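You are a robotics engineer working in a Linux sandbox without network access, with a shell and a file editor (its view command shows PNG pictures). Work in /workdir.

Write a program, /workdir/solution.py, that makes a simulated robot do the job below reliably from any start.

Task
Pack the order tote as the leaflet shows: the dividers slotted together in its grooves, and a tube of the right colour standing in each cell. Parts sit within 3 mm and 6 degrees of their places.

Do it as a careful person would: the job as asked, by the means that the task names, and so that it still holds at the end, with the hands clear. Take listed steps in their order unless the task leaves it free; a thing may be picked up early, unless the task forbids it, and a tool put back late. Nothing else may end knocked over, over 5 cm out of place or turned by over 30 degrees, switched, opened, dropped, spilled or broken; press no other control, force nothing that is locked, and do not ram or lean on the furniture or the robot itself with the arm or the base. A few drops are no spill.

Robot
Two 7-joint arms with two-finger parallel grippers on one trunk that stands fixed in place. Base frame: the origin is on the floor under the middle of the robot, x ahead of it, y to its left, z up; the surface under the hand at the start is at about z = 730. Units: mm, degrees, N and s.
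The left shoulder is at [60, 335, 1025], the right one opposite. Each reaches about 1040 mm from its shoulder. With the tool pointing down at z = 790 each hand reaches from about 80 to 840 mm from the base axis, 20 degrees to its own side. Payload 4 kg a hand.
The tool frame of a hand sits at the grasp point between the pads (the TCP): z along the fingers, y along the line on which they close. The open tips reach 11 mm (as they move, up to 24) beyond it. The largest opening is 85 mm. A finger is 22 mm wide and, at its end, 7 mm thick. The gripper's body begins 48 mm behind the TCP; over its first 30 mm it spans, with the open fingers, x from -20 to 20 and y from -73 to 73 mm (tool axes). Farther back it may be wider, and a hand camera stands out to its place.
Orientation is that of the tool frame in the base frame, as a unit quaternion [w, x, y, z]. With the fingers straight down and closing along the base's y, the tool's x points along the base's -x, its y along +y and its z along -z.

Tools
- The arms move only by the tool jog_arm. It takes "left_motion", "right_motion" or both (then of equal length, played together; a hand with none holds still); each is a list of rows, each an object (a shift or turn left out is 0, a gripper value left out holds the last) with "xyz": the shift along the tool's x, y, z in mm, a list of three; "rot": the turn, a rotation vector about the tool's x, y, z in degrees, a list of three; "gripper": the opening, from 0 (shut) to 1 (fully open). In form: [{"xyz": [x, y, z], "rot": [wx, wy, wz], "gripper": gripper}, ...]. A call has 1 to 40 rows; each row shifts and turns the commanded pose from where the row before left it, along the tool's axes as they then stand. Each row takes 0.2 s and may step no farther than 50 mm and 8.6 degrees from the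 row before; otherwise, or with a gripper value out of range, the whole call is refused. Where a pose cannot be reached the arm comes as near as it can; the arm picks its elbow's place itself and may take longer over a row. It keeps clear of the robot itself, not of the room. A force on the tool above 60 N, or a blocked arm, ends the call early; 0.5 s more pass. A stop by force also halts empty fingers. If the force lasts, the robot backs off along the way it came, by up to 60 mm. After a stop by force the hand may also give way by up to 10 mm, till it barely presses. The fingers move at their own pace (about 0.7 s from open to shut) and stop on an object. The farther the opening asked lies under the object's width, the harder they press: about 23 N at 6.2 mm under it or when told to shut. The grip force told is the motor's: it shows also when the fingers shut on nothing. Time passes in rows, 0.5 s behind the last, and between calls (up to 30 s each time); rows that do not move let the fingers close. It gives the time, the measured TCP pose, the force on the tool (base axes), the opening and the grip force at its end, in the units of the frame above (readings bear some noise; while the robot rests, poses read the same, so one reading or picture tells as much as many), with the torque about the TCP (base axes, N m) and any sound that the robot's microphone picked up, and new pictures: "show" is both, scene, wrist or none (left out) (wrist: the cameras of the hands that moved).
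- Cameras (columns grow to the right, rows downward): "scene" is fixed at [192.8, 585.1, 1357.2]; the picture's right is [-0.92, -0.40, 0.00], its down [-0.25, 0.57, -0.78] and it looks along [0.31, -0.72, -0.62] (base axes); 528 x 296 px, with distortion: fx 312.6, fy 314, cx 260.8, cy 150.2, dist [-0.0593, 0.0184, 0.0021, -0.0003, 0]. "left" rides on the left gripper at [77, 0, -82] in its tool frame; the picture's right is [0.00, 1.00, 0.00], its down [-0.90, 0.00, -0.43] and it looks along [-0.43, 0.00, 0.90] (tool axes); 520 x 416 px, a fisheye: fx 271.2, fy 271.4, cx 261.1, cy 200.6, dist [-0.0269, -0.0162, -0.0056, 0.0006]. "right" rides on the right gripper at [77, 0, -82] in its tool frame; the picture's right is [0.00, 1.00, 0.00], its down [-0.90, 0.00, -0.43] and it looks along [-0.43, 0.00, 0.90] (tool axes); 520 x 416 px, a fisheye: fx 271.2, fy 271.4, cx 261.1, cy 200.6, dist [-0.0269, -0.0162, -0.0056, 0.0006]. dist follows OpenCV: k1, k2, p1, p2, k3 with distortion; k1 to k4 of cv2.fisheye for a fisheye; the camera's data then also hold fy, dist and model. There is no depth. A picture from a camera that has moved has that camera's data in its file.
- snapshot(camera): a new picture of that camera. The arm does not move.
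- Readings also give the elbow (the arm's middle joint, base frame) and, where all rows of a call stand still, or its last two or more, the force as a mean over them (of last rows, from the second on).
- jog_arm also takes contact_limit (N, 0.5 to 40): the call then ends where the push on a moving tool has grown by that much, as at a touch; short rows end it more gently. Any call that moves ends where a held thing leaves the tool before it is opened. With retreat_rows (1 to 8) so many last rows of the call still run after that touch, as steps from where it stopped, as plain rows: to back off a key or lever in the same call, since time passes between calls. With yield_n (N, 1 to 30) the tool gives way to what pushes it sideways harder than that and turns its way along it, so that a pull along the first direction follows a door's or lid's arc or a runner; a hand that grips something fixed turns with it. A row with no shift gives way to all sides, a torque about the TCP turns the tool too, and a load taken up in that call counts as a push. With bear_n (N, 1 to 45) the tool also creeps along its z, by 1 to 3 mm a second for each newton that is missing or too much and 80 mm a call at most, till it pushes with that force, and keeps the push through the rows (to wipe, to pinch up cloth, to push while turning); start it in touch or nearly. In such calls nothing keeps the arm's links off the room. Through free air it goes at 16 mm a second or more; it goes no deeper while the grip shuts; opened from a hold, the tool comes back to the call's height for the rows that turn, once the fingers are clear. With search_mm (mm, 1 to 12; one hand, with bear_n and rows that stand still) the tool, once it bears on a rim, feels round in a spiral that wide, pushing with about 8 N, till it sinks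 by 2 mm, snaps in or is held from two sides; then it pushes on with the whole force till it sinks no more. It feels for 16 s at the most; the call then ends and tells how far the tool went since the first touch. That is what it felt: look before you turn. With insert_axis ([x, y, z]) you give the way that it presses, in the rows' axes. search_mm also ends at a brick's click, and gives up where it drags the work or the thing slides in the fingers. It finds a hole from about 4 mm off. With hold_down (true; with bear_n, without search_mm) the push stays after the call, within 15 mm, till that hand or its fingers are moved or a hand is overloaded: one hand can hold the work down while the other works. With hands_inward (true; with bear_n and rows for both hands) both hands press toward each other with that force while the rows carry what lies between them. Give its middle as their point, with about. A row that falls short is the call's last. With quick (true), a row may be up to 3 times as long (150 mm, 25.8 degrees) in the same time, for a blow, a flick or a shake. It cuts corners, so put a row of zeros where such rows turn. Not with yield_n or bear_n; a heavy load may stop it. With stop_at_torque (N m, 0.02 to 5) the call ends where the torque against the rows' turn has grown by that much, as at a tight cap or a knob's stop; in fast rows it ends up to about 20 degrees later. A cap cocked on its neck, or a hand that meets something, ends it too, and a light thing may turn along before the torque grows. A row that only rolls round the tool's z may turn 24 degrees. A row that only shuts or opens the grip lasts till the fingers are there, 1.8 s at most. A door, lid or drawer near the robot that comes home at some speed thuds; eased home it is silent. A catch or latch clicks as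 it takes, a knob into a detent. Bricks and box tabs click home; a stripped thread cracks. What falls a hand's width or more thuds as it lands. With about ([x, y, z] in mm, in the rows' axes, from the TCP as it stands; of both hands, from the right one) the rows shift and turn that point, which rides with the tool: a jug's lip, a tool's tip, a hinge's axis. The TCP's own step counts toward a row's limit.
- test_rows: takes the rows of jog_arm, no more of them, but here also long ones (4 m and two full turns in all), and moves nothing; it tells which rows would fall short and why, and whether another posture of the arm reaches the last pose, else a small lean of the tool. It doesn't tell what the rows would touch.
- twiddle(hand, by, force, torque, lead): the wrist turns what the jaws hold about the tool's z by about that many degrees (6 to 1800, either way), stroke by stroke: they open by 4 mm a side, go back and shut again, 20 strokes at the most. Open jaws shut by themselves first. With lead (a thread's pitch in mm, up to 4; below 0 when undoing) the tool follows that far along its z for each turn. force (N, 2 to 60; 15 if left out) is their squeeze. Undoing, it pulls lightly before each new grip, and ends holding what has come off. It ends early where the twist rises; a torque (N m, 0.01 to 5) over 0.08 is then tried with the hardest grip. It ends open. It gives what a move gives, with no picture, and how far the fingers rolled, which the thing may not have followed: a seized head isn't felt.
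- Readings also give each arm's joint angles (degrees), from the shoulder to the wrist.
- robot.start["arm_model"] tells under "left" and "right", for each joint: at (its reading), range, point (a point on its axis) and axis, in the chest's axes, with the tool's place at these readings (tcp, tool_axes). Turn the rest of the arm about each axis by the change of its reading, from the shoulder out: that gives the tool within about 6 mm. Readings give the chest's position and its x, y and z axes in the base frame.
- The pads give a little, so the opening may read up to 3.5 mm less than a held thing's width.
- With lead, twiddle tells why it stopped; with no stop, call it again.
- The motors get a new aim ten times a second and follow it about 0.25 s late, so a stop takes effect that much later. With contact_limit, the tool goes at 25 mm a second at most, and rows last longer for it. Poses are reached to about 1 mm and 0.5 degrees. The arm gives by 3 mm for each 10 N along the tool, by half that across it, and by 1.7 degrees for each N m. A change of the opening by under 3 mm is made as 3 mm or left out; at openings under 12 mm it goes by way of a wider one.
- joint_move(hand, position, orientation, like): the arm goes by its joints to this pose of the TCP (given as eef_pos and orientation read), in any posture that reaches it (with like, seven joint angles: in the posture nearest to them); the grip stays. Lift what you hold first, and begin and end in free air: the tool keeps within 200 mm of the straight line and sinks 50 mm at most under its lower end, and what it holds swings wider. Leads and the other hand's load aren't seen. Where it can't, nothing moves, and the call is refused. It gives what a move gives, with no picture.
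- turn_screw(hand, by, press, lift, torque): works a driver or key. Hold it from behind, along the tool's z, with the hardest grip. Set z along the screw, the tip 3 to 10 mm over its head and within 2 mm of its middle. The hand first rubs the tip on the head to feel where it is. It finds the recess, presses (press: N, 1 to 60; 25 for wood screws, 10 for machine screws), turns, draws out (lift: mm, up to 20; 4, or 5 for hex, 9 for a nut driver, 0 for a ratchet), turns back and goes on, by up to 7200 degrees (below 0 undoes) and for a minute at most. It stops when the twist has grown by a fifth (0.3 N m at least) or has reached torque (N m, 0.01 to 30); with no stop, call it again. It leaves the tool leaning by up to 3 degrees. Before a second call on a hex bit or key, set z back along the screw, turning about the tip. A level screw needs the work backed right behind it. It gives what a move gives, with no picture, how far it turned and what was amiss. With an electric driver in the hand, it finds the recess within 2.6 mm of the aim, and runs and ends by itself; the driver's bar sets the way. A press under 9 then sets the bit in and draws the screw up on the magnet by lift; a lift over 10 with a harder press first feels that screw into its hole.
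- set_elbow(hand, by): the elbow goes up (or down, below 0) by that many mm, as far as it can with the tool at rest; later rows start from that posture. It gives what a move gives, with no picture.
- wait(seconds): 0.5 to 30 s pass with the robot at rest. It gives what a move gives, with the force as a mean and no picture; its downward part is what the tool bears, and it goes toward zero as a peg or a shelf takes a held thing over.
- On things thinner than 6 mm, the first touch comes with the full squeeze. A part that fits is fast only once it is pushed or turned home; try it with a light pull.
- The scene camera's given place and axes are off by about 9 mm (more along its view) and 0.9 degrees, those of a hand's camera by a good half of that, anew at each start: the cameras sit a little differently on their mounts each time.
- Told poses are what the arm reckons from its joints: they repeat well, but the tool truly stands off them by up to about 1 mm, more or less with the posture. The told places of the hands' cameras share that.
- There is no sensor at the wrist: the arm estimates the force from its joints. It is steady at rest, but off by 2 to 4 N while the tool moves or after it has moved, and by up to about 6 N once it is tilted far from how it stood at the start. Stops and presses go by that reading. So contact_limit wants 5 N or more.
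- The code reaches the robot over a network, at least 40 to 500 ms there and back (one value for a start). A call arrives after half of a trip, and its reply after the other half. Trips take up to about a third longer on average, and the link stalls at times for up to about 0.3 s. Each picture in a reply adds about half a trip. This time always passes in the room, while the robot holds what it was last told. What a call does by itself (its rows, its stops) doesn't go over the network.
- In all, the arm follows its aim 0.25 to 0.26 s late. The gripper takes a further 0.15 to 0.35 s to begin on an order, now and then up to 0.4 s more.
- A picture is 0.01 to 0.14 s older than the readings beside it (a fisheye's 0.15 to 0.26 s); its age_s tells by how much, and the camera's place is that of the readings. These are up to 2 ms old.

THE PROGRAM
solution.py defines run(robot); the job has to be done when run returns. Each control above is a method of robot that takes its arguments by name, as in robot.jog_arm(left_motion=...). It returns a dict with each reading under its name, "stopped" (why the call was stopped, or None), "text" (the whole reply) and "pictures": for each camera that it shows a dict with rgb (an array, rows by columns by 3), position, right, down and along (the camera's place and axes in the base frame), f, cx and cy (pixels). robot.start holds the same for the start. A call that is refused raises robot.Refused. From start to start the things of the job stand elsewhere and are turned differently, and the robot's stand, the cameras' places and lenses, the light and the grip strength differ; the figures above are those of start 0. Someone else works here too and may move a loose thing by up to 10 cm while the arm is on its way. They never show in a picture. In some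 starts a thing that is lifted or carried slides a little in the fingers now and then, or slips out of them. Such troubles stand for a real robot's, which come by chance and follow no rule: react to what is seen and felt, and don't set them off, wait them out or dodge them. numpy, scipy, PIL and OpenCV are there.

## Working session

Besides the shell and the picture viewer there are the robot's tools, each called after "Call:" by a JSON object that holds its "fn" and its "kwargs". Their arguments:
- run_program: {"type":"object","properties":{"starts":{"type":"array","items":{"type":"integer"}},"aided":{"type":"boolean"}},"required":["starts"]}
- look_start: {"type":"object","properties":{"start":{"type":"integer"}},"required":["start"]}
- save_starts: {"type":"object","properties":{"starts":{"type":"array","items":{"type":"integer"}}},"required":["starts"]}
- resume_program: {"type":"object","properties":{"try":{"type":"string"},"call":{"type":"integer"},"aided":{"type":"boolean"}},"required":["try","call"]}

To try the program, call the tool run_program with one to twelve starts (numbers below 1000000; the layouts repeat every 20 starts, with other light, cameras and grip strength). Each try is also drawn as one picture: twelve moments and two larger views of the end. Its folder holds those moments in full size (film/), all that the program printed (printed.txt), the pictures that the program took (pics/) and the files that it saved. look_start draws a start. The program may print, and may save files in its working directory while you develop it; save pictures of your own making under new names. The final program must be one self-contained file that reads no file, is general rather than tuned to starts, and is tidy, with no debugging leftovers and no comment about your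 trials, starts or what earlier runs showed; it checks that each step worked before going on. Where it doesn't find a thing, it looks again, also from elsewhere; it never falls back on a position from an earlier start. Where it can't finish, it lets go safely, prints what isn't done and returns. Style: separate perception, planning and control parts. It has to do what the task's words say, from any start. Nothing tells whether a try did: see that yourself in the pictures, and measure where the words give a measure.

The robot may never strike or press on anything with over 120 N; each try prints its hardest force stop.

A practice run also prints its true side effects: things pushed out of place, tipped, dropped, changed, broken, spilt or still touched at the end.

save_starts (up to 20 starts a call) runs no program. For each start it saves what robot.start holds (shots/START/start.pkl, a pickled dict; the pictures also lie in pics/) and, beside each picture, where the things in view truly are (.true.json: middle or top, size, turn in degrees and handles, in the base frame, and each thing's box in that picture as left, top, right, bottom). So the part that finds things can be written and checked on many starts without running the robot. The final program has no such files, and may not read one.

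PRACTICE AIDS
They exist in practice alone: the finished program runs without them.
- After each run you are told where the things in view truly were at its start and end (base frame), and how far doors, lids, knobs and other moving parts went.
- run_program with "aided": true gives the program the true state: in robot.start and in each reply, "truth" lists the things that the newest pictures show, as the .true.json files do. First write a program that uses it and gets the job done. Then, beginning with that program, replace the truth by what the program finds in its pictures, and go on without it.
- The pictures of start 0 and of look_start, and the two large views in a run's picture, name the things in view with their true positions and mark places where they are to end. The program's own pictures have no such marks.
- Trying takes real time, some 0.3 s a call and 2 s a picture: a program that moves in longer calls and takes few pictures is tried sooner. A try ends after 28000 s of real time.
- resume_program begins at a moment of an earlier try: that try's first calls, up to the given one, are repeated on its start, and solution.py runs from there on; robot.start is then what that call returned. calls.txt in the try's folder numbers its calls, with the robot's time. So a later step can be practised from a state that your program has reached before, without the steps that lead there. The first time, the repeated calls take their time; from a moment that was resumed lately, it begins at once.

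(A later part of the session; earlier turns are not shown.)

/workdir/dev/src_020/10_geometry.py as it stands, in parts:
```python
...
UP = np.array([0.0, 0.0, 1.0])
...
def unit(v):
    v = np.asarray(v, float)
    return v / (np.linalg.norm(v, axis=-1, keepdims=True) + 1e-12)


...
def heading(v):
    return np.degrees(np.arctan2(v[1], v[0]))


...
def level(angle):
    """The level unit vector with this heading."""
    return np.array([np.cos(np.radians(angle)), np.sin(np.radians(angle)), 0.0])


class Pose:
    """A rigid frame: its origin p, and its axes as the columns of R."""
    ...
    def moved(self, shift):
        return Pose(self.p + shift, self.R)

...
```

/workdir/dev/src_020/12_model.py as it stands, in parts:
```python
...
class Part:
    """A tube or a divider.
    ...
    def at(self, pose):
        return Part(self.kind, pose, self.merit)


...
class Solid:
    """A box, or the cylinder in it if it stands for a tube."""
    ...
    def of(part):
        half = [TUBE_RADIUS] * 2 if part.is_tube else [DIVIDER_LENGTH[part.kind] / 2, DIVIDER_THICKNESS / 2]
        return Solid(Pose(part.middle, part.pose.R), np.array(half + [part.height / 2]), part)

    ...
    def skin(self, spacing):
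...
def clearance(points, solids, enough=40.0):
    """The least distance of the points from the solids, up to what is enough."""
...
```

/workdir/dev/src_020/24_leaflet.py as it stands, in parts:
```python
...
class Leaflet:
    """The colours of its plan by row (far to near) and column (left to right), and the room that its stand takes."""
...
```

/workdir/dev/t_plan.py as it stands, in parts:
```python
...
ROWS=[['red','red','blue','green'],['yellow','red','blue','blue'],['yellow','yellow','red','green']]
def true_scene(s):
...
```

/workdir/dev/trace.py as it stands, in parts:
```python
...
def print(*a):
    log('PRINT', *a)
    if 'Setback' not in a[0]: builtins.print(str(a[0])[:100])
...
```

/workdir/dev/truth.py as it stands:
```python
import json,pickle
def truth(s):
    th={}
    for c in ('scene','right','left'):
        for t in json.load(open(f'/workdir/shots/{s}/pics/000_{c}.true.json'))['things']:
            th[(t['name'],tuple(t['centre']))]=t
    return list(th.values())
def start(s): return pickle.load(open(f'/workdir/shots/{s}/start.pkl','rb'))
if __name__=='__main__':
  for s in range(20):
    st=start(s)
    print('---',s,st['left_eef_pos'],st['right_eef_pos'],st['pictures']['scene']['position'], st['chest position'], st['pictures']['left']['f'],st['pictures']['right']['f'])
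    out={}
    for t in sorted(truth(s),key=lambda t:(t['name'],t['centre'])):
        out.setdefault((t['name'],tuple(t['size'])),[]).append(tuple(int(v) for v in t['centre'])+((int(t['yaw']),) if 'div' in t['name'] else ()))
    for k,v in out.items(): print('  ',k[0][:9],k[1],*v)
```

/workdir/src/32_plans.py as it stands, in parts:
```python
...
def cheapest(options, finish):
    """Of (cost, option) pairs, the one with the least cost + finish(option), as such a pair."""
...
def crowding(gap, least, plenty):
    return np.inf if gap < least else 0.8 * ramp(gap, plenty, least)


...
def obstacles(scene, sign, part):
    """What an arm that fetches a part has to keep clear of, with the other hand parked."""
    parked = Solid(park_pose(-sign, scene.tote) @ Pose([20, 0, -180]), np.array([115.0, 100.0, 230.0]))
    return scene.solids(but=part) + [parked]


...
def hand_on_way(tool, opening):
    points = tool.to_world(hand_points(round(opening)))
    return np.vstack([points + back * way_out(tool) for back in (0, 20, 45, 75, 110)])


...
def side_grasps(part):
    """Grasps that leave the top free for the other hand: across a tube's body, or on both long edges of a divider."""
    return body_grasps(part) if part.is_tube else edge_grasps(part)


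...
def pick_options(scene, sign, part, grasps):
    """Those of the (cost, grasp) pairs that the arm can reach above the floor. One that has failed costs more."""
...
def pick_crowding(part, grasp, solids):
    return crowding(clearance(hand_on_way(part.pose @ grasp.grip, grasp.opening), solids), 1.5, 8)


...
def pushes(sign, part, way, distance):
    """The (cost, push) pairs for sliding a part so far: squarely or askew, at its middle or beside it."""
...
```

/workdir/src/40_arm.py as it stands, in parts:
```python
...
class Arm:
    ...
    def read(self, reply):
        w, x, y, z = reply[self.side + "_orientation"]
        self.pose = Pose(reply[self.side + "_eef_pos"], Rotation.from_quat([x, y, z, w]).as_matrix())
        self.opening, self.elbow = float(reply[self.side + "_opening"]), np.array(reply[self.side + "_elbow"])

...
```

```bash
cd /workdir && for s in 511 513 516; do echo == $s; grep -E "^(ODD|PRINT|PLAN|PUSH|DROP)" runs/025_start$s/log.txt | cut -c1-300 | uniq | head -14; done; cat dev/t_flat.py; cat dev/trace.py
```

```text
== 511
ODD  || TRUE 
PLAN -1 long[ 594.4 -175.5  763. ] m0.61 -> long [21.  0. -2.] open 25 grip [0. 0. 4.] 
DROP long divider row [561. -60. 843.]
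PRINT Setback: (test) dropped a long divider.
ODD long[560.4 -34.6 747.6] z[0.0, 0.96, 0.28] x[1.0, -0.0, 0.0] m0.66 || TRUE long[561. -35. 747.] t74 y180
ODD long[560.1 -34.4 745.9] z[0.01, 0.97, 0.24] x[1.0, -0.01, -0.0] m0.86 || TRUE long[561. -35. 747.] t74 y180
PLAN -1 long[ 459.6 -175.1  763. ] m0.82 -> long [21.  0. -2.] open 25 grip [0. 0. 4.] 
PLAN -1 long[560.1 -34.4 745.9] z[0.01, 0.97, 0.24] x[1.0, -0.01, -0.0] m0.86 -> long [  79. -250.  -40.] open 58 grip [ 74. -14. -21.] 
ODD long[ 593.6 -175.3  752.5] z[1.0, 0.02, 0.0] x[-0.02, 1.0, 0.0] m0.91 || TRUE long[ 595. -174.  752.] t90 y91
PLAN -1 long[ 593.6 -175.3  752.5] z[1.0, 0.02, 0.0] x[-0.02, 1.0, 0.0] m0.91 -> long [-21.   0.  -2.] open 59 grip [-79.  13. -24.] HO [420.  75. 960.]
DROP long divider row [409.  43. 823.]
PRINT Setback: (test) dropped a long divider.
ODD long[448.6  45.5 747. ] z[0.93, 0.02, 0.35] x[-0.02, 1.0, 0.0] m0.91 || TRUE long[450.  46. 747.] t75 y-88
ODD long[450.5  46.2 740.5] z[1.0, 0.02, 0.0] x[-0.02, 1.0, 0.0] m0.80 || TRUE long[450.  46. 747.] t75 y-88
== 513
ODD long[ 495.  -225.6  763. ] m0.59 || TRUE 
PLAN -1 long[ 495.  -225.6  763. ] m0.59 -> long [21.  0. -2.] open 25 grip [0. 0. 4.] 
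DROP long divider row [ 485. -110.  843.]
PRINT Setback: (test) dropped a long divider.
ODD long[485.6 -84.9 745.5] z[0.01, 0.97, 0.25] x[1.0, -0.01, -0.01] m0.71 || TRUE long[486. -85. 747.] t75 y-180
ODD long[485.2 -84.5 745.4] z[0.0, 0.97, 0.25] x[1.0, -0.0, 0.0] m0.87 || TRUE long[486. -85. 747.] t75 y-180
PLAN -1 long[ 360.7 -225.2  763. ] m0.78 -> long [21.  0. -2.] open 25 grip [0. 0. 4.] 
PRINT Setback: no long divider can be taken.
ODD long[485.1 -85.6 745.2] z[0.0, 0.96, 0.29] x[1.0, -0.0, -0.0] m0.75 || TRUE long[486. -85. 747.] t75 y-180
ODD long[485.6 -84.9 745.3] z[0.0, 0.96, 0.27] x[1.0, -0.0, -0.0] m0.89 || TRUE long[486. -85. 747.] t75 y-180
PRINT Setback: no long divider can be taken.
ODD long[485.4 -84.4 747. ] z[0.01, 0.97, 0.25] x[-1.0, 0.0, 0.01] m0.66 || TRUE long[486. -85. 747.] t75 y-180
ODD long[485.2 -85.2 745.2] z[0.0, 0.96, 0.28] x[1.0, -0.0, -0.0] m0.83 || TRUE long[486. -85. 747.] t75 y-180
PRINT Setback: no long divider can be taken.
== 516
ODD  || TRUE 
PLAN -1 long[ 494.8 -375.7  763. ] m0.65 -> long [21.  0. -2.] open 25 grip [0. 0. 4.] 
DROP long divider row [ 429. -260.  843.]
PRINT Setback: (test) dropped a long divider.
ODD long[ 435.2 -236.7  746.8] z[0.02, 0.95, 0.31] x[-1.0, 0.01, 0.01] m0.75 || TRUE long[ 435. -236.  747.] t75 y180
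ODD short[ 404.8 -375.7  763. ] m0.60; long[ 435.1 -237.5  746.3] z[0.01, 0.93, 0.37] x[1.0, -0.01, -0.0] m0.97 || TRUE long[ 435. -236.  747.] t75 y180
PLAN -1 long[ 360.2 -375.7  763. ] m0.80 -> long [21.  0. -2.] open 25 grip [0. 0. 4.] 
PRINT Setback: no long divider can be taken.
ODD short[ 404.8 -375.7  763. ] m0.60; long[ 434.9 -237.8  745.8] z[0.01, 0.94, 0.35] x[1.0, -0.01, -0.01] m0.99 || TRUE long[ 434. -236.  747.] t75 y180
ODD short[ 404.8 -375.7  763. ] m0.60; long[ 435.  -236.6  745.8] z[0.01, 0.96, 0.28] x[1.0, -0.01, -0.0] m0.91 || TRUE long[ 434. -236.  747.] t75 y180
PRINT Setback: no long divider can be taken.
ODD short[ 404.8 -375.7  763. ] m0.60 || TRUE long[ 434. -236.  747.] t75 y180
ODD short[ 404.8 -375.7  763. ] m0.60; long[ 435.  -236.9  745.6] z[0.01, 0.96, 0.29] x[1.0, -0.01, -0.01] m0.83 || TRUE long[ 434. -236.  747.] t75 y180
PRINT Setback: no long divider can be taken.
# flat dividers on the board round the tote: is there a plan?
import sys; ARG=sys.argv[1:]; sys.argv=['x','none']
exec(open('/workdir/dev/t_fall.py').read())
def flat_trial(seed):
    rng=np.random.default_rng(seed); sc=true_scene(int(rng.choice([0,1,2,3,5,8,11,13,16,17,18,19]))); add_leaflet(sc,rng)
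    k=rng.integers(0,5)
    for slot in sc.slots[:k+1]:
        c=sc.loose_of(slot.kind); sc.loose.remove(min(c,key=lambda p:np.linalg.norm(p.middle-sc.tote.p)+rng.uniform(0,60)))
    sc.filled=sc.slots[:k]; slot=sc.slots[k]; sc.loose=[q for q in sc.loose if q.kind!=slot.kind]
    for _ in range(9999):
        mid=sc.tote.p+[rng.uniform(-130,80),rng.uniform(-190,-60),-52.5]
        p=Part(slot.kind,Pose(mid,turn(rng.uniform(0,360)*UP)@turn([rng.choice([-90,90]),0,0]))@Pose(24*UP))
        if seed>=1000:
            side=rng.choice([-90,180,180,-90,0]); out=level(side); half=TOTE_OUTER[int(side==-90)]; t=75
            R=turn((side+90)*UP)@turn([-t,0,0])@turn([rng.choice([0,180]),0,0]); mid=sc.tote.p+out*(half+24*np.sin(np.radians(t))-2.5)+level(side+90)*rng.uniform(-50,50)+[0,0,-52.5+24*np.cos(np.radians(t))]
            p=Part(slot.kind,Pose(mid,R)@Pose(24*UP)); sk=Solid.of(p).skin(6.); assert (sk[sk[:,2].argmax()]-mid)@out<0
        if clearance(Solid.of(p).skin(4.),sc.solids())>(0.3 if seed<1000 else -3) and not over_tote(sc.tote,mid): sc.loose.append(p); return sc,slot,p
if ARG:
  ok=n=0
  for seed in range(int(ARG[0]),int(ARG[1])):
    sc,slot,p0=flat_trial(seed); out=[]; t0=time.time(); n+=1
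    for step in range(5):
        p=plan_packing(sc,slot) or plan_clearing(sc,slot)
        if p is None and 'plan_push' in globals():
            q=plan_push(sc,slot)
            if q: out.append('push'+str(q.shift.round())); sc.loose.remove(q.part); sc.loose.append(q.part.at(q.part.pose.moved(q.shift-8*unit(q.shift)))); continue
        if p is None: out.append('NONE'); break
        out.append('LR'[p.sign<0]+('H' if p.handover else 'aside' if p.place.upright else 'shift%d/%d'%(p.place.pose.p[0],p.grasp.grip.p[0])))
        try: play(sc,p)
        except Setback as e: out.append('ROUTE'); break
        if slot in sc.filled: ok+=1; break
    print(seed,slot.kind,(p0.middle-sc.tote.p).round()[:2],'yaw %.0f'%wrap(heading(p0.pose.R[:,0]),180),*out,'%.0fs'%(time.time()-t0),flush=True)
  print('ok',ok,'of',n)
# tags pictures, logs plans and scene updates, compares with truth when aided
def brief(p): return 'None' if p is None else '%s%s%s m%.2f' % (p.kind, p.middle.round(1), '' if p.upright else ' z%s x%s' % (p.pose.R[:, 2].round(2).tolist(), p.pose.R[:, 0].round(2).tolist()), p.merit)
SPY = []
def _tagged(cls, name):
    f = getattr(cls, name)
    def g(self, *a, **k):
        old = SPY[0].tag; SPY[0].tag = name if name != 'look' else old
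        if name in ('inspect',): log('INSPECT', np.round(a[0]))
        if name == 'carry_out': log('PLAN', a[0].sign, brief(a[0].part), '->', a[0].place.kind, a[0].place.pose.p.round(), 'open %.0f' % a[0].grasp.opening, 'grip', a[0].grasp.grip.p.round(), 'HO %s' % a[0].handover.place.p if a[0].handover else '')
        try: return f(self, *a, **k)
        finally:
            SPY[0].tag = old
            if name == 'calibrate':
                c = self.arms[a[0]].camera; log('CAL', a[0], c.mount.p, c.gain.round(2), self.scene.tote.p, heading(self.scene.tote.R[:, 0]).round(2))
                CAL['lr'[a[0] < 0]] = (c.mount.p, c.mount.R, c.gain, self.scene.tote.p, self.scene.tote.R); pickle.dump(CAL, open('cal.pk', 'wb'))
            if name == 'read_the_leaflet' and self.scene.leaflet: log('LEAF', ' '.join(''.join(k[0] for k in r) for r in self.scene.leaflet.rows), self.scene.leaflet.stand.frame.p.round(), self.scene.leaflet.stand.half_size)
            if name == 'inspect': log('SCENE filled', len(self.scene.filled), 'missing', self.scene.unaccounted(), 'loose', len(self.scene.loose))
    setattr(cls, name, g)
CAL = {}
for _n in ('find_the_tote', 'calibrate', 'read_the_leaflet', 'inspect'): _tagged(Workplace, _n)
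for _n in ('carry_out', 'pick', 'hand_over', 'seat', 'put', 'put_away', 'slide'): _tagged(Packer, _n)
_refit_part, _fit_pose, _refit_tube, _refit_divider = refit_part, fit_pose, refit_tube, refit_divider
def refit_part(views, part, tote, *a, **k):
    r = _refit_part(views, part, tote, *a, **k); log('REFIT', SPY[0].tag, brief(part), '=>', 'None' if r is None else '%s m%.2f' % ((r.middle - part.middle).round(1), r.merit)); return r
_refit_tote = refit_tote
def refit_tote(*a):
    r = _refit_tote(*a)
    if r is None or r.gap_to(a[1])[0] > 2.5: log('TOTE', SPY[0].tag, r and r.p.round(1))
    return r
def print(*a):
    log('PRINT', *a)
    if 'Setback' not in a[0]: builtins.print(str(a[0])[:100])
_run = run
def run(robot):
    SPY.append(Spy(robot)); t0 = time.process_time()
    try: _run(SPY[0])
    except Exception: log(traceback.format_exc()); builtins.print(traceback.format_exc()[-600:])
    log('END t', SPY[0].last['t'], 'cpu %.0f' % (time.process_time() - t0))
def truth_line():
    out = []
    for t in SPY[0].truth:
        c = t.get('centre'); tube = 'tube' in t['name']
        if c is not None and (t.get('tilt', 0) > 3 or min(abs(c[2] - z) for z in ((777, 768, 781) if tube else (763, 767))) > 1.5): out.append('%s%s t%.0f y%.0f' % (t['name'].split()[0], np.round(c, 1), t.get('tilt', 0), t.get('yaw', 0)))
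    return '; '.join(out)
_observe = observe
def observe(scene, views, point):
    _observe(scene, views, point)
    log('ODD', '; '.join(brief(p) for p in scene.loose if not p.upright or p.merit < 0.6), '|| TRUE', truth_line())
```

```bash
cd /workdir && cat src/00_head.py src/01_setback.py src/05_parts.py src/12_model.py src/30_reach.py
```

```text
"""Packs the order tote: dividers into its grooves, then a tube into each cell as the leaflet shows.

Units are mm and degrees, in the robot's base frame unless a name says otherwise.
"""
import functools
import itertools
import math
from collections import Counter
from dataclasses import dataclass

import cv2
import numpy as np
from scipy import ndimage
from scipy.optimize import least_squares
from scipy.spatial import cKDTree
from scipy.spatial.transform import Rotation

class Setback(Exception):
    """A step did not work; it may be tried again after a fresh look at the place of the trouble."""

    def __init__(self, reason, place=None):
        super().__init__(reason)
        self.place = place


class Impasse(Exception):
    """The job cannot be finished."""


# ----------------------------------------------------------------------------------------------
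# The parts
# ----------------------------------------------------------------------------------------------

TABLE_Z = 730.0
TOTE_INNER, TOTE_OUTER = (61.7, 82.7), (67.6, 88.6)     # half sizes of the rim
TOTE_DEPTH = 50.0
RIM_OVER_BOARD, RIM_OVER_TABLE = 54.0, 63.0
GROOVE_SIZE = np.array([7.0, 12.0, 50.0])               # of the pair of ribs at a divider's end
PITCH = 42.0
DIVIDER_LENGTH = {"long": 162.0, "short": 120.0}
DIVIDER_HEIGHT, DIVIDER_THICKNESS = 48.0, 3.0
TUBE_RADIUS, TUBE_LENGTH = 17.0, 76.0
CAP_RADIUS, CAP_LENGTH = 16.3, 18.5
RAIL_SPACING, RAIL_SIZE = 90.0, 12.0                    # the two rails of the dividers' rack
LEAFLET_SIZE = np.array([426.0, 320.0, 140.0])          # with its stand
PLAN_OFF_MIDDLE = 151.0                                 # the leaflet's picture from above is its last one
ROOM_ON_THE_RIGHT = 570.0                               # from the tote; the bench ends at a wall on that side


# ----------------------------------------------------------------------------------------------
# The model: parts, and the room that things take
# ----------------------------------------------------------------------------------------------


@dataclass(eq=False)
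class Part:
    """A tube or a divider.

    A tube's kind is its colour; its frame lies in the middle of the cap's top, z away from the body.
    A divider's frame lies in the middle of the edge that belongs on top, x along it, z away from the plate.
    """

    kind: str
    pose: Pose
    merit: float = 1.0

    @property
    def is_tube(self):
        return self.kind not in DIVIDER_LENGTH

    @property
    def height(self):
        return TUBE_LENGTH if self.is_tube else DIVIDER_HEIGHT

    @property
    def middle(self):
        return self.pose.to_world([0, 0, -self.height / 2])

    @property
    def foot(self):
        return self.pose.to_world([0, 0, -self.height])

    @property
    def tilt(self):
        return angle_between(self.pose.R[:, 2], UP)

    @property
    def upright(self):
        return self.tilt < 0.1

    def at(self, pose):
        return Part(self.kind, pose, self.merit)


def name_of(part):
    return part.kind + (" tube" if part.is_tube else " divider")


def plate_corners(kind):
    half = DIVIDER_LENGTH[kind] / 2
    return np.array([[-half, 0, 0], [half, 0, 0], [half, 0, -DIVIDER_HEIGHT], [-half, 0, -DIVIDER_HEIGHT]])


def over_tote(tote, points, margin=0.0):
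    return (np.abs(tote.to_local(points)[..., :2]) < np.add(TOTE_OUTER, margin)).all(-1)


def floors_at(tote, point):
    """The heights of what there may be to stand on at a place, the highest first."""
    return tote.p[2] - np.array([TOTE_DEPTH] if over_tote(tote, point) else [RIM_OVER_BOARD, RIM_OVER_TABLE])


@dataclass
class Solid:
    """A box, or the cylinder in it if it stands for a tube."""

    frame: Pose
    half_size: np.ndarray
    part: Part = None

    @staticmethod
    def of(part):
        half = [TUBE_RADIUS] * 2 if part.is_tube else [DIVIDER_LENGTH[part.kind] / 2, DIVIDER_THICKNESS / 2]
        return Solid(Pose(part.middle, part.pose.R), np.array(half + [part.height / 2]), part)

    def gaps(self, points):
        """The distances of these points from it; below zero for those inside."""
        x, y, z = np.abs(np.moveaxis(self.frame.to_local(points), -1, 0))
        if self.part and self.part.is_tube:
            x, y = np.hypot(x, y), 0 * y
        beyond = np.array([x - self.half_size[0], y - self.half_size[1], z - self.half_size[2]])
        return np.sqrt((np.maximum(beyond, 0) ** 2).sum(0)) + np.minimum(beyond.max(0), 0)

    def skin(self, spacing):
        axes = [np.linspace(-half, half, int(2 * half / spacing) + 2) for half in self.half_size]
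        points = np.array(list(itertools.product(*axes)))
        points = points[np.isclose(np.abs(points), self.half_size).any(1)]
        if self.part and self.part.is_tube:
            points[:, :2] /= np.maximum(np.hypot(*points[:, :2].T) / TUBE_RADIUS, 1)[:, None]
        return self.frame.to_world(points)


def clearance(points, solids, enough=40.0):
    """The least distance of the points from the solids, up to what is enough."""
    for solid in solids:
        near = points[:, 2] < solid.frame.p[2] + np.abs(solid.frame.R[2]) @ solid.half_size + enough
        if near.any():
            enough = min(enough, solid.gaps(points[near]).min())
    return enough


# ----------------------------------------------------------------------------------------------
# The model: the hand, in its tool frame
# ----------------------------------------------------------------------------------------------

CAMERA = Pose([77.0, 0.0, -82.0], np.column_stack(
    [[0.0, 1.0, 0.0], unit([-0.9025, 0.0, -0.4307]), unit([-0.4307, 0.0, 0.9025])]))
FULL_OPENING = 85.0


def finger_reach(opening):
    """How far the tips stand beyond the TCP: they advance on an arc as they shut."""
    return np.sqrt(57.5 ** 2 - (opening / 2 - 5.7) ** 2) - 33.0


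def hand_prisms(opening):
    """The hand as convex prisms: (half width along x, outline in y and z)."""
    h, tip = opening / 2, finger_reach(opening)
    elbow = (55.0 + 7.0 * h / 42.5, tip - 88.0 - 10.0 * h / 42.5)
    finger = [
        (11.0, [(h, tip), (h + 7, tip), (h + 9, tip - 38), (h, tip - 38)]),
        (11.0, [(h, tip - 36), (h + 8, tip - 18), (h + 16, tip - 28), (h + 16, tip - 38)]),
        (14.0, [(h, tip - 36), (h + 16, tip - 28), (h + 31, tip - 46), (h + 31, tip - 57), (h, tip - 50)]),
        (20.0, [(h + 1, tip - 40), (h + 12, tip - 38), (22.0, -80.0), (6.0, -78.0)]),
        (19.0, [(h + 20, tip - 47), (h + 31, tip - 48), (elbow[0] + 6, elbow[1]), (28.0, -88.0)])]
    mirrored = [(x, [(-y, z) for y, z in outline]) for x, outline in finger]
    return finger + mirrored + [(32.0, [(-40.0, -66.0), (40.0, -66.0), (42.0, -95.0), (-42.0, -95.0)])]


def prism_corners(half_width, outline):
    return np.array([(x, y, z) for x in (-half_width, half_width) for y, z in outline])


WRIST_SOLIDS = [Solid(Pose(middle), np.array(half, float)) for middle, half in (
    ([68, 0, -92], [34, 24, 26]), ([25, 0, -175], [80, 50, 50]), ([0, 0, -235], [52, 52, 140]))]


@functools.lru_cache(maxsize=None)
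def hand_points(opening):
    """Points all over the hand, its camera and its wrist, in the tool frame."""
    points = [solid.skin(22.0) for solid in WRIST_SOLIDS]
    for half_width, outline in hand_prisms(opening):
        for start, end in zip(outline, outline[1:] + outline[:1]):
            count = max(1, int(math.dist(start, end) / 6))
            points += [np.linspace([x, *start], [x, *end], count, endpoint=False) for x in (-half_width, 0, half_width)]
    return np.vstack(points)


def hand_solids(tool, opening):
    corners = [prism_corners(*prism) for prism in hand_prisms(opening)]
    boxes = [Solid(Pose((each.max(0) + each.min(0)) / 2), np.ptp(each, axis=0) / 2) for each in corners]
    return [Solid(tool @ box.frame, box.half_size) for box in boxes + WRIST_SOLIDS]


# ----------------------------------------------------------------------------------------------
# The model: the scene
# ----------------------------------------------------------------------------------------------


def packing_list(rows):
    """Each part at its place in the tote's frame, in the leaflet's order: long dividers, short ones, rows of tubes."""
    top, cap = DIVIDER_HEIGHT - TOTE_DEPTH, TUBE_LENGTH - TOTE_DEPTH
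    return ([Part("long", Pose([x * PITCH, 0, top], turn(90 * UP))) for x in (0.5, -0.5)]
            + [Part("short", Pose([0, y * PITCH, top])) for y in (1, 0, -1)]
            + [Part(rows[row][column], Pose([(1 - row) * PITCH, (1.5 - column) * PITCH, cap]))
               for row in range(3) for column in (3, 2, 1, 0)])


def sits_at(part, place):
    """Whether a part is where and as it should be."""
    if part.is_tube:
        return part.upright and np.linalg.norm(part.pose.p - place.pose.p) < 5
    corners = plate_corners(part.kind)
    return (np.abs(np.abs(place.pose.to_local(part.pose.to_world(corners))) - np.abs(corners)) < [6, 3, 3.5]).all()


class Scene:
    """What is known of the workplace. Slots and homes are kept in the tote's frame, since they move with it."""

    def __init__(self):
        self.tote = self.leaflet = None
        self.slots, self.filled = [], []    # where parts belong, and which of those places hold theirs
        self.loose = []                     # the other parts, where they were last seen
        self.homes = []                     # the parts that stood on the board at first
        self.failed = []                    # the tool's poses in picks that have not led to a packed part

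    def in_base(self, part):
        return part.at(self.tote @ part.pose)

    def in_tote(self, part):
        return part.at(self.tote.inverse() @ part.pose)

    def parts(self):
        return self.loose + [self.in_base(slot) for slot in self.filled]

    def loose_of(self, kind):
        return [part for part in self.loose if part.kind == kind]

    def unaccounted(self):
        """The kinds of the parts that are neither packed nor known to lie about."""
        wanted = Counter(slot.kind for slot in self.slots if slot not in self.filled)
        return list((wanted - Counter(part.kind for part in self.loose)).elements())

    def slot_of(self, part):
        """The slot that a part sits in properly, or None."""
        return next((slot for slot in self.slots if slot.kind == part.kind and sits_at(part, self.in_base(slot))), None)

    def rails(self):
        stood = [self.in_base(home).pose for home in self.homes if not home.is_tube]
        if len(stood) < 2:
            return []
        rack = Pose(np.mean([pose.p for pose in stood], 0), stood[0].R)
        half = [RAIL_SIZE / 2, np.abs(rack.to_local([pose.p for pose in stood])[:, 1]).max() + 24, RAIL_SIZE / 2]
        height = RAIL_SIZE / 2 - DIVIDER_HEIGHT - 2     # a little low, as finger tips may rest on a rail
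        return [Solid(rack @ Pose([side * RAIL_SPACING / 2, 0, height]), np.array(half)) for side in (-1, 1)]

    def tote_walls(self):
        walls = []
        for axis, side in itertools.product((0, 1), (-1, 1)):
            middle, half = -RIM_OVER_BOARD / 2 * UP, np.array([*TOTE_OUTER, RIM_OVER_BOARD / 2])
            half[axis] = (TOTE_OUTER[axis] - TOTE_INNER[axis]) / 2
            middle[axis] = side * (TOTE_INNER[axis] + half[axis])
            walls.append(Solid(self.tote @ Pose(middle), half))
        return walls

    def grooves(self):
        return [Solid(self.tote @ slot.pose @ Pose([side * (DIVIDER_LENGTH[slot.kind] / 2 - 1), 0, -DIVIDER_HEIGHT / 2]),
                      GROOVE_SIZE / 2) for slot in self.slots if not slot.is_tube for side in (-1, 1)]

    def solids(self, but=None):
        """Everything that a hand or its load has to keep clear of."""
        if self.tote is None:
            return []
        wall = Solid(Pose(self.tote.p - [0, ROOM_ON_THE_RIGHT + 1000, 0]), np.full(3, 1000.0))
        return ([Solid.of(part) for part in self.parts() if part is not but] + self.tote_walls() + self.grooves()
                + self.rails() + [wall] + ([self.leaflet.stand] if self.leaflet else []))


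# ----------------------------------------------------------------------------------------------
# Planning: what an arm can reach. sign is 1 for the left arm and -1 for the right one.
# ----------------------------------------------------------------------------------------------

SHOULDER = np.array([60.0, 335.0, 1025.0])
UPPER_ARM, FOREARM, WRIST_TO_TCP = 420.0, 315.0, 310.0
ROW_ANGLE = 8.0


def posture(sign, pose):
    """With the elbow up: the wrist's distance and inward swing from the shoulder, and its twist, bend and roll."""
    x, y, z = pose.p - WRIST_TO_TCP * pose.R[:, 2] - SHOULDER * [1, sign, 1]
    out, reach = math.hypot(x, y), math.hypot(x, y, z)
    droop = math.acos(max(-1.0, min(1.0, (FOREARM ** 2 + reach ** 2 - UPPER_ARM ** 2) / (2 * FOREARM * reach))))
    rise, level_share = math.sin(math.atan2(z, out) - droop), math.cos(math.atan2(z, out) - droop)
    x, y = x / out, y / out
    forearm = np.array([[rise * x, rise * y, -level_share], [-y, x, 0.0], [level_share * x, level_share * y, rise]])
    R = forearm @ pose.R
    twist, bend, roll = math.atan2(R[1, 2], R[0, 2]), math.acos(R[2, 2]), math.atan2(-R[2, 1], R[2, 0])
    return (reach, *map(math.degrees, (-sign * math.atan2(y, x), twist, bend, roll)))


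def strain(sign, pose):
    """Zero for an easy pose, more near a limit of the arm, and infinite beyond it."""
    reach, swing, twist, bend, roll = posture(sign, pose)
    loads = [(340 - reach) / 96, (reach - 660) / 62, (swing - 54) / 22, (35 - bend) / 25, (bend - 90) / 22,
             (abs(twist) - 40) / 85, (abs(roll) - 115) / 43]
    return sum(load ** 2 for load in loads if load > 0) / 2 if max(loads) < 1 else np.inf


def roll_travel(sign, start, end):
    """How far the wrist has to roll, in full turns."""
    return abs(posture(sign, end)[-1] - posture(sign, start)[-1]) / 360


def elbow_stray(sign, pose, elbow):
    """How far the elbow stands out of the upright plane through shoulder and wrist."""
    shoulder = SHOULDER * [1, sign, 1]
    return abs((elbow - shoulder) @ unit(np.cross(UP, pose.p - WRIST_TO_TCP * pose.R[:, 2] - shoulder)))


def glide(sign, start, end, step):
    """Poses along a straight line after start, with the hand turning the way that keeps it off its stop."""
    (yaw, lean), (end_yaw, end_lean) = yaw_and_lean(start.R), yaw_and_lean(end.R)
    shortest, ways = wrap(end_yaw - yaw), []
    for sweep in (shortest, shortest - np.copysign(360, shortest)):
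        angle = abs(sweep) + np.linalg.norm(end_lean - lean)
        count = int(np.ceil(max(np.linalg.norm(end.p - start.p) / step, angle / ROW_ANGLE, 0.5)))
        ways.append([tool_pose(start.p + s * (end.p - start.p), yaw + s * sweep, lean + s * (end_lean - lean))
                     for s in np.arange(1, count + 1) / count])
        if angle < 12 or np.abs(np.diff([posture(sign, pose)[-1] for pose in [start] + ways[-1]])).max() < 180:
            return ways[-1]
    return ways[0]


def easy_ways(sign, start, end):
    """Ways from start to end, straight or by an upright pose; those that spare the wrist first."""
    def effort(way):
        worst = max(strain(sign, pose) for leg in zip(way, way[1:]) for pose in glide(sign, *leg, 25.0))
        return min(worst, 5.0) + 0.15 * len(way)

    roll, ways = (posture(sign, start)[-1] + posture(sign, end)[-1]) / 2, [[start, end]]
    for share in (0.5, 0.0, 1.0):
        uprights = [tool_pose(start.p + share * (end.p - start.p), yaw) for yaw in range(0, 360, 15)]
        ways.append([start, min(uprights, key=lambda pose: abs(posture(sign, pose)[-1] - roll)), end])
    return sorted(ways, key=effort)


def park_pose(sign, tote):
    return tool_pose([400.0, 420.0 * sign + (tote.p[1] if tote else 0.0), 1030.0], 90.0 * sign)
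```

```bash
cd /workdir && cat dev/t_fall.py; grep -E "^LEAF" runs/025_start51[136]/log.txt; grep -E "^(ODD|PRINT|PLAN|PUSH|DROP)" runs/025_start516/log.txt | cut -c1-300 | uniq | tail -n +15 | grep -v "^ODD" | uniq -c | head -30;  grep -E "^ODD" runs/025_start516/log.txt | tail -3 | cut -c1-300; grep -E "^ODD" runs/025_start511/log.txt | tail -5 | cut -c1-300
```

```text
# random fallen parts through planner and routes (no simulator)
__name__='x'
exec(open('/workdir/dev/t_plan.py').read())
def add_leaflet(sc,rng):
    R=np.column_stack([[0,-1,0],[.5,0,.866],[-.866,0,.5]]); foot=Pose([sc.tote.p[0]+rng.uniform(175,250),sc.tote.p[1]+rng.uniform(-60,60),730],R)
    sc.leaflet=Leaflet(ROWS,Solid(foot@Pose([0,145,-70]),np.array([210.,160,70])))
def lying(sc,kind,xy,yaw):
    on=abs(xy[1]-sc.tote.p[1])<345 and -190<xy[0]-sc.tote.p[0]<110
    return Part(kind,Pose([*xy,(739 if on else 730)+17],frame_along(level(yaw)))@Pose(38*UP))
def free(sc,p,m=-0.5): return clearance(Solid.of(p).skin(6.),sc.solids())>m and not over_tote(sc.tote,p.middle)
def fall_tube(sc,rng,near,kind):
    for _ in range(999):
        p=lying(sc,kind,near[:2]+rng.normal(size=2)*rng.choice([30,60,120]),rng.uniform(0,360))
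        if free(sc,p) and p.middle[0]>sc.tote.p[0]-190:
            if rng.random()<.5:   # rolls till it meets something
                d=np.cross(UP,p.pose.R[:,2])*rng.choice([-1,1])
                for k in range(75):
                    q=lying(sc,kind,(p.middle+2*d)[:2],heading(p.pose.R[:,2]))
                    if not free(sc,q) or q.middle[0]<sc.tote.p[0]-190: break
                    p=q
            return p
def fall_div(sc,rng,old):
    lean=rng.random()<.6 and len([q for q in sc.loose if not q.is_tube])>0
    for _ in range(9999):
        yaw=90+rng.normal()*rng.choice([1,5,20]); s=rng.choice([-1,1]); t=rng.uniform(25,75) if lean else 90
        R=turn(yaw*UP)@turn([s*t,0,0]); mid=old.middle+[rng.normal()*30,rng.normal()*10,0]
        p=Part(old.kind,Pose(mid,R)@Pose(24*UP)); low=Solid.of(p).skin(6.)[:,2].min(); p=p.at(p.pose.moved((751-low)*UP))
        g=clearance(Solid.of(p).skin(4.),[x for x in sc.solids() if x.part])
        if g>0 and (t==90 or clearance(p.pose.to_world([[0,0,0],[30,0,0],[-30,0,0]]),[x for x in sc.solids() if x.part])<3.5): return p
def route(sc,sign,a,b,other,load=None,op=60):
    pts=hand_points(op); lowest=848
    if load is not None: pts=np.vstack([pts,Solid.of(load).skin(8.)]); lowest-=18 if load.is_tube else 44
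    way=plan_route(sign,a,b,pts,sc.solids()+hand_solids(other,85),lowest); ps=[q for leg in zip([a]+way,way) for q in glide(sign,*leg,25.)]
    P=np.array([posture(sign,q) for q in ps]); return max(strain(sign,q) for q in ps),P[:,3].min(),max(q.p[2] for q in ps)
def play(sc,p):
    s=p.sign; tool=p.part.pose@p.grasp.grip; hv=tool.moved(HOVER*way_out(tool)); pk=lambda s:park_pose(s,sc.tote); out=[route(sc,s,pk(s),hv,pk(-s))]
    sc.loose.remove(p.part); load=p.part.at(p.grasp.grip.inverse()); at=tool.moved(0 if p.part.upright else 55*UP)
    if p.handover:
        m=p.handover.place@p.grasp.grip; out.append(route(sc,s,at,m,pk(-s),load)); at=p.handover.place@p.handover.grasp.grip
        out.append(route(sc,-s,pk(-s),at.moved(HOVER*way_out(at)),m)); out.append(route(sc,s,m@Pose(-HOVER*UP),pk(s),at)); s=-s; load=p.part.at(p.handover.grasp.grip.inverse())
    out.append(route(sc,s,at,(sc.tote@p.seat).moved((p.part.height+14 if p.place.upright else 55)*UP),pk(-s),load))
    if p.place in sc.slots: sc.filled.append(p.place)
    else: sc.loose.append(sc.in_base(p.place))
    o=np.array(out); return o[:,0].max(),o[:,1].min(),o[:,2].max()
def trial(seed,what):
    rng=np.random.default_rng(seed); sc=true_scene(int(rng.choice([0,1,2,3,5,8,11,13,16,17,18,19]))); add_leaflet(sc,rng)
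    sc.loose=[p for p in sc.loose if sc.leaflet.stand.gaps(p.pose.p)>60]
    if len(sc.loose_of('green'))<2: sc.loose.append(Part('green',Pose(sc.tote.p+[-141,231,22]))); sc.homes.append(sc.in_tote(sc.loose[-1]))
    k=rng.integers(0,5) if what=='div' else rng.integers(5,16)
    for slot in sc.slots[:k]:
        c=sc.loose_of(slot.kind)
        if c: sc.loose.remove(min(c,key=lambda p:np.linalg.norm(p.middle-sc.tote.p)+rng.uniform(0,60)))
        sc.filled.append(slot)
    slot=sc.slots[k]; c=sc.loose_of(slot.kind)
    if not c: return None
    old=c[rng.integers(len(c))]
    for p in c:
        if what!='div' or p is old: sc.loose.remove(p)
    if what=='div':
        for p in c:
            if p is not old and slot.kind=='long': sc.loose.remove(p)
        p=fall_div(sc,rng,old)
        if p is None: return None
        sc.loose.append(p)
        if p.tilt>89: sc.loose=[q for q in sc.loose if q.kind!=slot.kind]+[p]
    else:
        p=fall_tube(sc,rng,old.middle,slot.kind); sc.loose.append(p)
        if rng.random()<.3:
            nb=min((q for q in sc.loose if q.is_tube and q.upright),key=lambda q:np.linalg.norm(q.middle-p.middle),default=None)
            if nb: sc.loose.remove(nb); sc.loose.append(fall_tube(sc,rng,nb.middle,nb.kind))
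    return sc,slot,p
if sys.argv[1] in('div','tube'):
  ok=n=0
  for seed in range(int(sys.argv[2]),int(sys.argv[3])):
    r=trial(seed,sys.argv[1])
    if r is None: continue
    sc,slot,p0=r; out=[]; t0=time.time(); n+=1; W=[]
    for step in range(7):
        p=plan_packing(sc,slot) or plan_clearing(sc,slot)
        if p is None: out.append('NONE'); break
        out.append('LR'[p.sign<0]+('H' if p.handover else 'D' if p.place is slot else ('aside' if p.place.upright else 'shift')+('*' if p.part.kind==slot.kind else '')))
        try: W.append(play(sc,p))
        except Setback as e: out.append('ROUTE'); break
        if slot in sc.filled: ok+=1; break
    W=np.array(W+[(0,99,0)]); bad=slot not in sc.filled or W[:,0].max()>0.6 or W[:,1].min()<20 or time.time()-t0>25
    if bad or len(sys.argv)>4: print(seed,slot.kind,(p0.middle-sc.tote.p).round(),'tilt %.0f'%p0.tilt,*out,'strain %.1f bend %.0f z %.0f'%(W[:,0].max(),W[:,1].min(),W[:,2].max()),'%.0fs'%(time.time()-t0),flush=True)
  print('ok',ok,'of',n)
runs/025_start511/log.txt:LEAF rrbg yrbb yyrg [828. 107. 821.] [213. 160.  70.]
runs/025_start513/log.txt:LEAF rrbg yrbb yyrg [755. -20. 820.] [213. 160.  70.]
runs/025_start516/log.txt:LEAF rrbg yrbb yyrg [ 770. -123.  821.] [213. 160.  70.]
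      2 PRINT Setback: no long divider can be taken.
      1 PLAN 1 long[ 309.5 -246.2  740.5] z[-0.0, 1.0, 0.0] x[1.0, 0.0, 0.0] m0.90 -> long [ -43. -250.  -40.] open 59 grip [-74. -20. -24.] 
      1 PLAN -1 long[ 369.5 -374.4  752.5] z[1.0, -0.01, 0.0] x[0.01, 1.0, 0.0] m0.85 -> long [-21.   0.  -2.] open 59 grip [ 79.  13. -24.] HO [ 420.  -124.9  960. ]
      1 PLAN -1 short[ 449.3 -375.3  763. ] m0.64 -> short [ 0. 42. -2.] open 25 grip [0. 0. 4.] 
      1 DROP short divider row [ 452. -260.  843.]
      1 PRINT Setback: (test) dropped a short divider.
      1 PLAN -1 short[ 404.5 -375.6  763. ] m0.59 -> short [ 0. 42. -2.] open 25 grip [0. 0. 4.] 
      1 PLAN -1 short[ 314.7 -375.1  763. ] m0.87 -> short [ 0.  0. -2.] open 25 grip [0. 0. 4.] 
      9 PRINT Setback: no short divider can be taken.
      1 PLAN -1 short[ 503.8 -241.   744.7] z[0.01, 0.98, 0.21] x[1.0, -0.01, 0.0] m0.95 -> short [  43. -250.  -40.] open 59 grip [ 25. -15. -21.] 
      1 PRINT Setback: a short divider is caught.
      1 PRINT Stopped: a short divider could not be brought into its place.
      1 PRINT Not finished. Still to be packed: short divider.
ODD short[ 503.9 -241.2  745.1] z[0.01, 0.97, 0.25] x[1.0, -0.01, -0.0] m0.97 || TRUE short[ 505. -241.  746.] t77 y0
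ODD short[ 503.9 -241.2  745.1] z[0.01, 0.97, 0.25] x[1.0, -0.01, -0.0] m0.97 || TRUE short[ 505. -241.  746.] t77 y0
ODD short[ 503.8 -241.   744.7] z[0.01, 0.98, 0.21] x[1.0, -0.01, 0.0] m0.95 || TRUE short[ 505. -241.  746.] t77 y0
ODD long[439.8  -1.4 744.1] z[0.98, -0.01, 0.2] x[0.01, 1.0, 0.02] m0.93 || TRUE long[441.   0. 745.] t78 y-90
ODD long[439.8  -1.4 744.1] z[0.98, -0.01, 0.2] x[0.01, 1.0, 0.02] m0.93 || TRUE long[441.   0. 745.] t78 y-90
ODD long[439.9  -1.1 743.5] z[0.98, -0.0, 0.18] x[0.0, 1.0, 0.01] m0.94 || TRUE long[441.   0. 745.] t78 y-90
ODD long[439.9  -1.1 743.5] z[0.98, -0.0, 0.18] x[0.0, 1.0, 0.01] m0.94 || TRUE long[441.   0. 745.] t78 y-90
ODD long[440.1  -1.3 743.9] z[0.98, -0.01, 0.18] x[0.01, 1.0, 0.01] m0.90 || TRUE long[441.   0. 745.] t78 y-90
```

```bash
cd /workdir && cat dev/t_plan.py | head -30; cat > dev/t11.py <<'E'
import sys; ARG=sys.argv[1:]; sys.argv=['x','none']
exec(open('/workdir/dev/t_fall.py').read())
def case(layout,mid,z,x,leaf,kind='long',filled=1):
    sc=true_scene(layout)
    R=np.column_stack([[0,-1,0],[.5,0,.866],[-.866,0,.5]]); sc.leaflet=Leaflet(ROWS,Solid(Pose(leaf,R),np.array([213.,160,70])))
    z=unit(np.array(z,float)); x=np.array(x,float); x=unit(x-z*(x@z)); p=Part(kind,Pose(mid,np.column_stack([x,np.cross(z,x),z]))@Pose(24*UP))
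    sc.filled=sc.slots[:filled]; sc.loose=[q for q in sc.loose if q.kind!=kind and (q.is_tube or kind=='long')]+[p]
    return sc,sc.slots[filled],p
CASES=dict(a=(13,[485.6,-84.9,745.3],[0,.96,.27],[1,0,0],[755,-20,820]), b=(16,[435,-236.9,745.6],[0.01,.96,.29],[1,-.01,0],[770,-123,821]),
  c=(11,[439.9,-1.1,743.8],[.98,0,.18],[0,1,.01],[828,107,821]), d=(16,[503.9,-241.2,745.1],[.01,.97,.25],[1,-.01,0],[770,-123,821],'short',4))
def explain(sc,slot,part):
    for sign, distance, angle in itertools.product((1, -1), (40, 60, 80, 100,120), range(0, 360, 90)):
        way, solids = level(heading(part.pose.R[:, 0]) + angle), obstacles(sc, sign, part)
        plate, pushed = Solid.of(part), part.at(part.pose.moved(distance * way))
        core = Solid(plate.frame, plate.half_size - [0, 1, 7]).skin(5.0)
        if all(clearance(core + share * distance * way, solids) > 0 for share in (0.5, 1)):
            picking = cheapest(pick_options(sc, sign, pushed, side_grasps(pushed)),lambda grasp: pick_crowding(pushed, grasp, solids))[0]
            def room(push):
                swept = np.vstack([hand_on_way(push.start.moved(share * push.shift), 0) for share in (0, 0.5, 1)])
                return crowding(clearance(swept, obstacles(sc, push.sign, push.part)), 1.5, 8)
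            print(sign,distance,way.round(),'pick %.1f'%picking,'push %.1f'%cheapest(list(pushes(sign,part,way,distance)),room)[0])
if ARG:
  for k in ARG:
    sc,slot,p=case(*CASES[k]); print('==',k,sc.tote.p); explain(sc,slot,p)
E
python3 dev/t11.py a b c d
```

```text
exec(open('/workdir/dev/lab.py').read())
from truth import truth
ROWS=[['red','red','blue','green'],['yellow','red','blue','blue'],['yellow','yellow','red','green']]
def true_scene(s):
    tr=truth(s); sc=Scene(); dv=[t for t in tr if 'div' in t['name']]; K=np.mean([t['centre'] for t in dv],0)
    sc.tote=Pose([K[0]+35,K[1]+250,793]); sc.slots=packing_list(ROWS)
    for t in tr:
        c=np.array(t['centre'],float)
        if 'div' in t['name']: sc.loose.append(Part('long' if max(t['size'])>150 else 'short',Pose(c+24*UP,turn(90*UP))))
        elif c[2]>760: sc.loose.append(Part(t['name'].split()[0],Pose(c+38*UP)))
        else: sc.loose.append(Part(t['name'].split()[0],Pose(c+[38,0,0],frame_along(level(0)))))
    sc.homes=[sc.in_tote(p) for p in sc.loose if p.upright and abs(p.pose.p[2]-p.height-739)<2]
    if s==9:
        d='009_start9'; sc.leaflet=read_leaflet(views(d,'r_leaf',cams(d)['r']),730)
    return sc
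if __name__=='__main__':
  for s in map(int,sys.argv[1:]):
    sc=true_scene(s); out=[]; t0=time.time()
    for slot in sc.slots:
        p=plan_packing(sc,slot)
        if p is None: out.append(slot.kind[0]+':NONE'); sc.filled.append(slot); continue
        y,l=yaw_and_lean((p.part.pose@p.grasp.grip).R); y2,l2=yaw_and_lean((sc.tote@p.seat).R)
        out.append('%s:%s%d>%d%s%s'%(slot.kind[0],'L' if p.sign>0 else 'R',round(y),round(y2),'/%d'%np.linalg.norm(l) if np.linalg.norm(l)>1 else '',' HO%s'%p.handover.place.p if p.handover else ''))
        sc.loose.remove(p.part); sc.filled.append(slot)
    print(s,'%.0fs'%(time.time()-t0),*out)
== a [440.  25. 793.]
1 40 [1. 0. 0.] pick inf push 0.9
1 40 [-1.  0.  0.] pick inf push 0.9
1 40 [-0. -1.  0.] pick inf push inf
1 60 [1. 0. 0.] pick inf push 1.1
1 60 [-1.  0.  0.] pick inf push 1.1
1 60 [-0. -1.  0.] pick inf push inf
1 80 [-1.  0.  0.] pick inf push 1.3
1 100 [-1.  0.  0.] pick inf push 1.5
1 120 [-1.  0.  0.] pick inf push 1.7
-1 40 [1. 0. 0.] pick inf push 0.9
-1 40 [-1.  0.  0.] pick inf push 0.9
-1 40 [-0. -1.  0.] pick inf push inf
-1 60 [1. 0. 0.] pick inf push 1.1
-1 60 [-1.  0.  0.] pick inf push 1.1
-1 60 [-0. -1.  0.] pick inf push inf
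-1 80 [-1.  0.  0.] pick inf push 1.3
-1 100 [-1.  0.  0.] pick inf push 1.5
-1 120 [-1.  0.  0.] pick inf push 1.7
== b [ 440. -125.  793.]
1 40 [ 1. -0.  0.] pick inf push 1.0
1 40 [-1.  0.  0.] pick inf push inf
1 40 [-0. -1.  0.] pick inf push inf
1 60 [ 1. -0.  0.] pick inf push 1.2
1 60 [-1.  0.  0.] pick inf push inf
1 60 [-0. -1.  0.] pick inf push inf
1 80 [ 1. -0.  0.] pick inf push 1.4
1 80 [-1.  0.  0.] pick inf push inf
1 100 [ 1. -0.  0.] pick inf push 1.6
1 100 [-1.  0.  0.] pick inf push inf
1 120 [ 1. -0.  0.] pick inf push 1.8
1 120 [-1.  0.  0.] pick inf push inf
-1 40 [ 1. -0.  0.] pick inf push 1.4
-1 40 [-1.  0.  0.] pick inf push 0.9
-1 40 [-0. -1.  0.] pick inf push inf
-1 60 [ 1. -0.  0.] pick inf push 1.6
-1 60 [-1.  0.  0.] pick inf push 1.1
-1 60 [-0. -1.  0.] pick inf push inf
-1 80 [ 1. -0.  0.] pick inf push 1.8
-1 80 [-1.  0.  0.] pick inf push 1.3
-1 100 [ 1. -0.  0.] pick inf push 2.0
-1 100 [-1.  0.  0.] pick inf push 1.5
-1 120 [ 1. -0.  0.] pick inf push 2.2
-1 120 [-1.  0.  0.] pick inf push 1.7
== c [540.  75. 793.]
1 40 [-0.  1.  0.] pick inf push 0.8
1 40 [-1. -0.  0.] pick 3.9 push inf
1 40 [ 0. -1.  0.] pick inf push 0.4
1 60 [-0.  1.  0.] pick inf push 1.0
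1 60 [-1. -0.  0.] pick 3.9 push inf
1 80 [-0.  1.  0.] pick inf push 1.2
1 80 [-1. -0.  0.] pick 3.9 push inf
1 100 [-0.  1.  0.] pick inf push 1.4
1 100 [-1. -0.  0.] pick 3.9 push inf
1 120 [-0.  1.  0.] pick 4.3 push 1.6
1 120 [-1. -0.  0.] pick 3.9 push inf
-1 40 [-0.  1.  0.] pick inf push 0.8
-1 40 [-1. -0.  0.] pick 3.9 push inf
-1 40 [ 0. -1.  0.] pick inf push 0.4
-1 60 [-0.  1.  0.] pick inf push 1.0
-1 60 [-1. -0.  0.] pick 3.9 push inf
-1 80 [-0.  1.  0.] pick inf push 1.2
-1 80 [-1. -0.  0.] pick 3.9 push inf
-1 100 [-0.  1.  0.] pick inf push 1.4
-1 100 [-1. -0.  0.] pick 3.9 push inf
-1 120 [-0.  1.  0.] pick 4.3 push 1.6
-1 120 [-1. -0.  0.] pick 3.9 push inf
== d [ 440. -125.  793.]
1 40 [ 1. -0.  0.] pick inf push 0.7
1 40 [-1.  0.  0.] pick inf push inf
1 40 [-0. -1.  0.] pick inf push inf
1 60 [ 1. -0.  0.] pick inf push 0.9
1 60 [-1.  0.  0.] pick inf push inf
1 60 [-0. -1.  0.] pick inf push inf
1 80 [-1.  0.  0.] pick inf push inf
1 100 [-1.  0.  0.] pick inf push inf
1 120 [-1.  0.  0.] pick inf push inf
1 120 [-0. -1.  0.] pick inf push inf
-1 40 [ 1. -0.  0.] pick inf push 0.7
-1 40 [-1.  0.  0.] pick inf push 0.4
-1 40 [-0. -1.  0.] pick inf push inf
-1 60 [ 1. -0.  0.] pick inf push 0.9
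-1 60 [-1.  0.  0.] pick inf push 0.7
-1 60 [-0. -1.  0.] pick inf push inf
-1 80 [-1.  0.  0.] pick inf push 0.9
-1 100 [-1.  0.  0.] pick inf push 1.1
-1 120 [-1.  0.  0.] pick inf push 1.3
-1 120 [-0. -1.  0.] pick inf push inf
```

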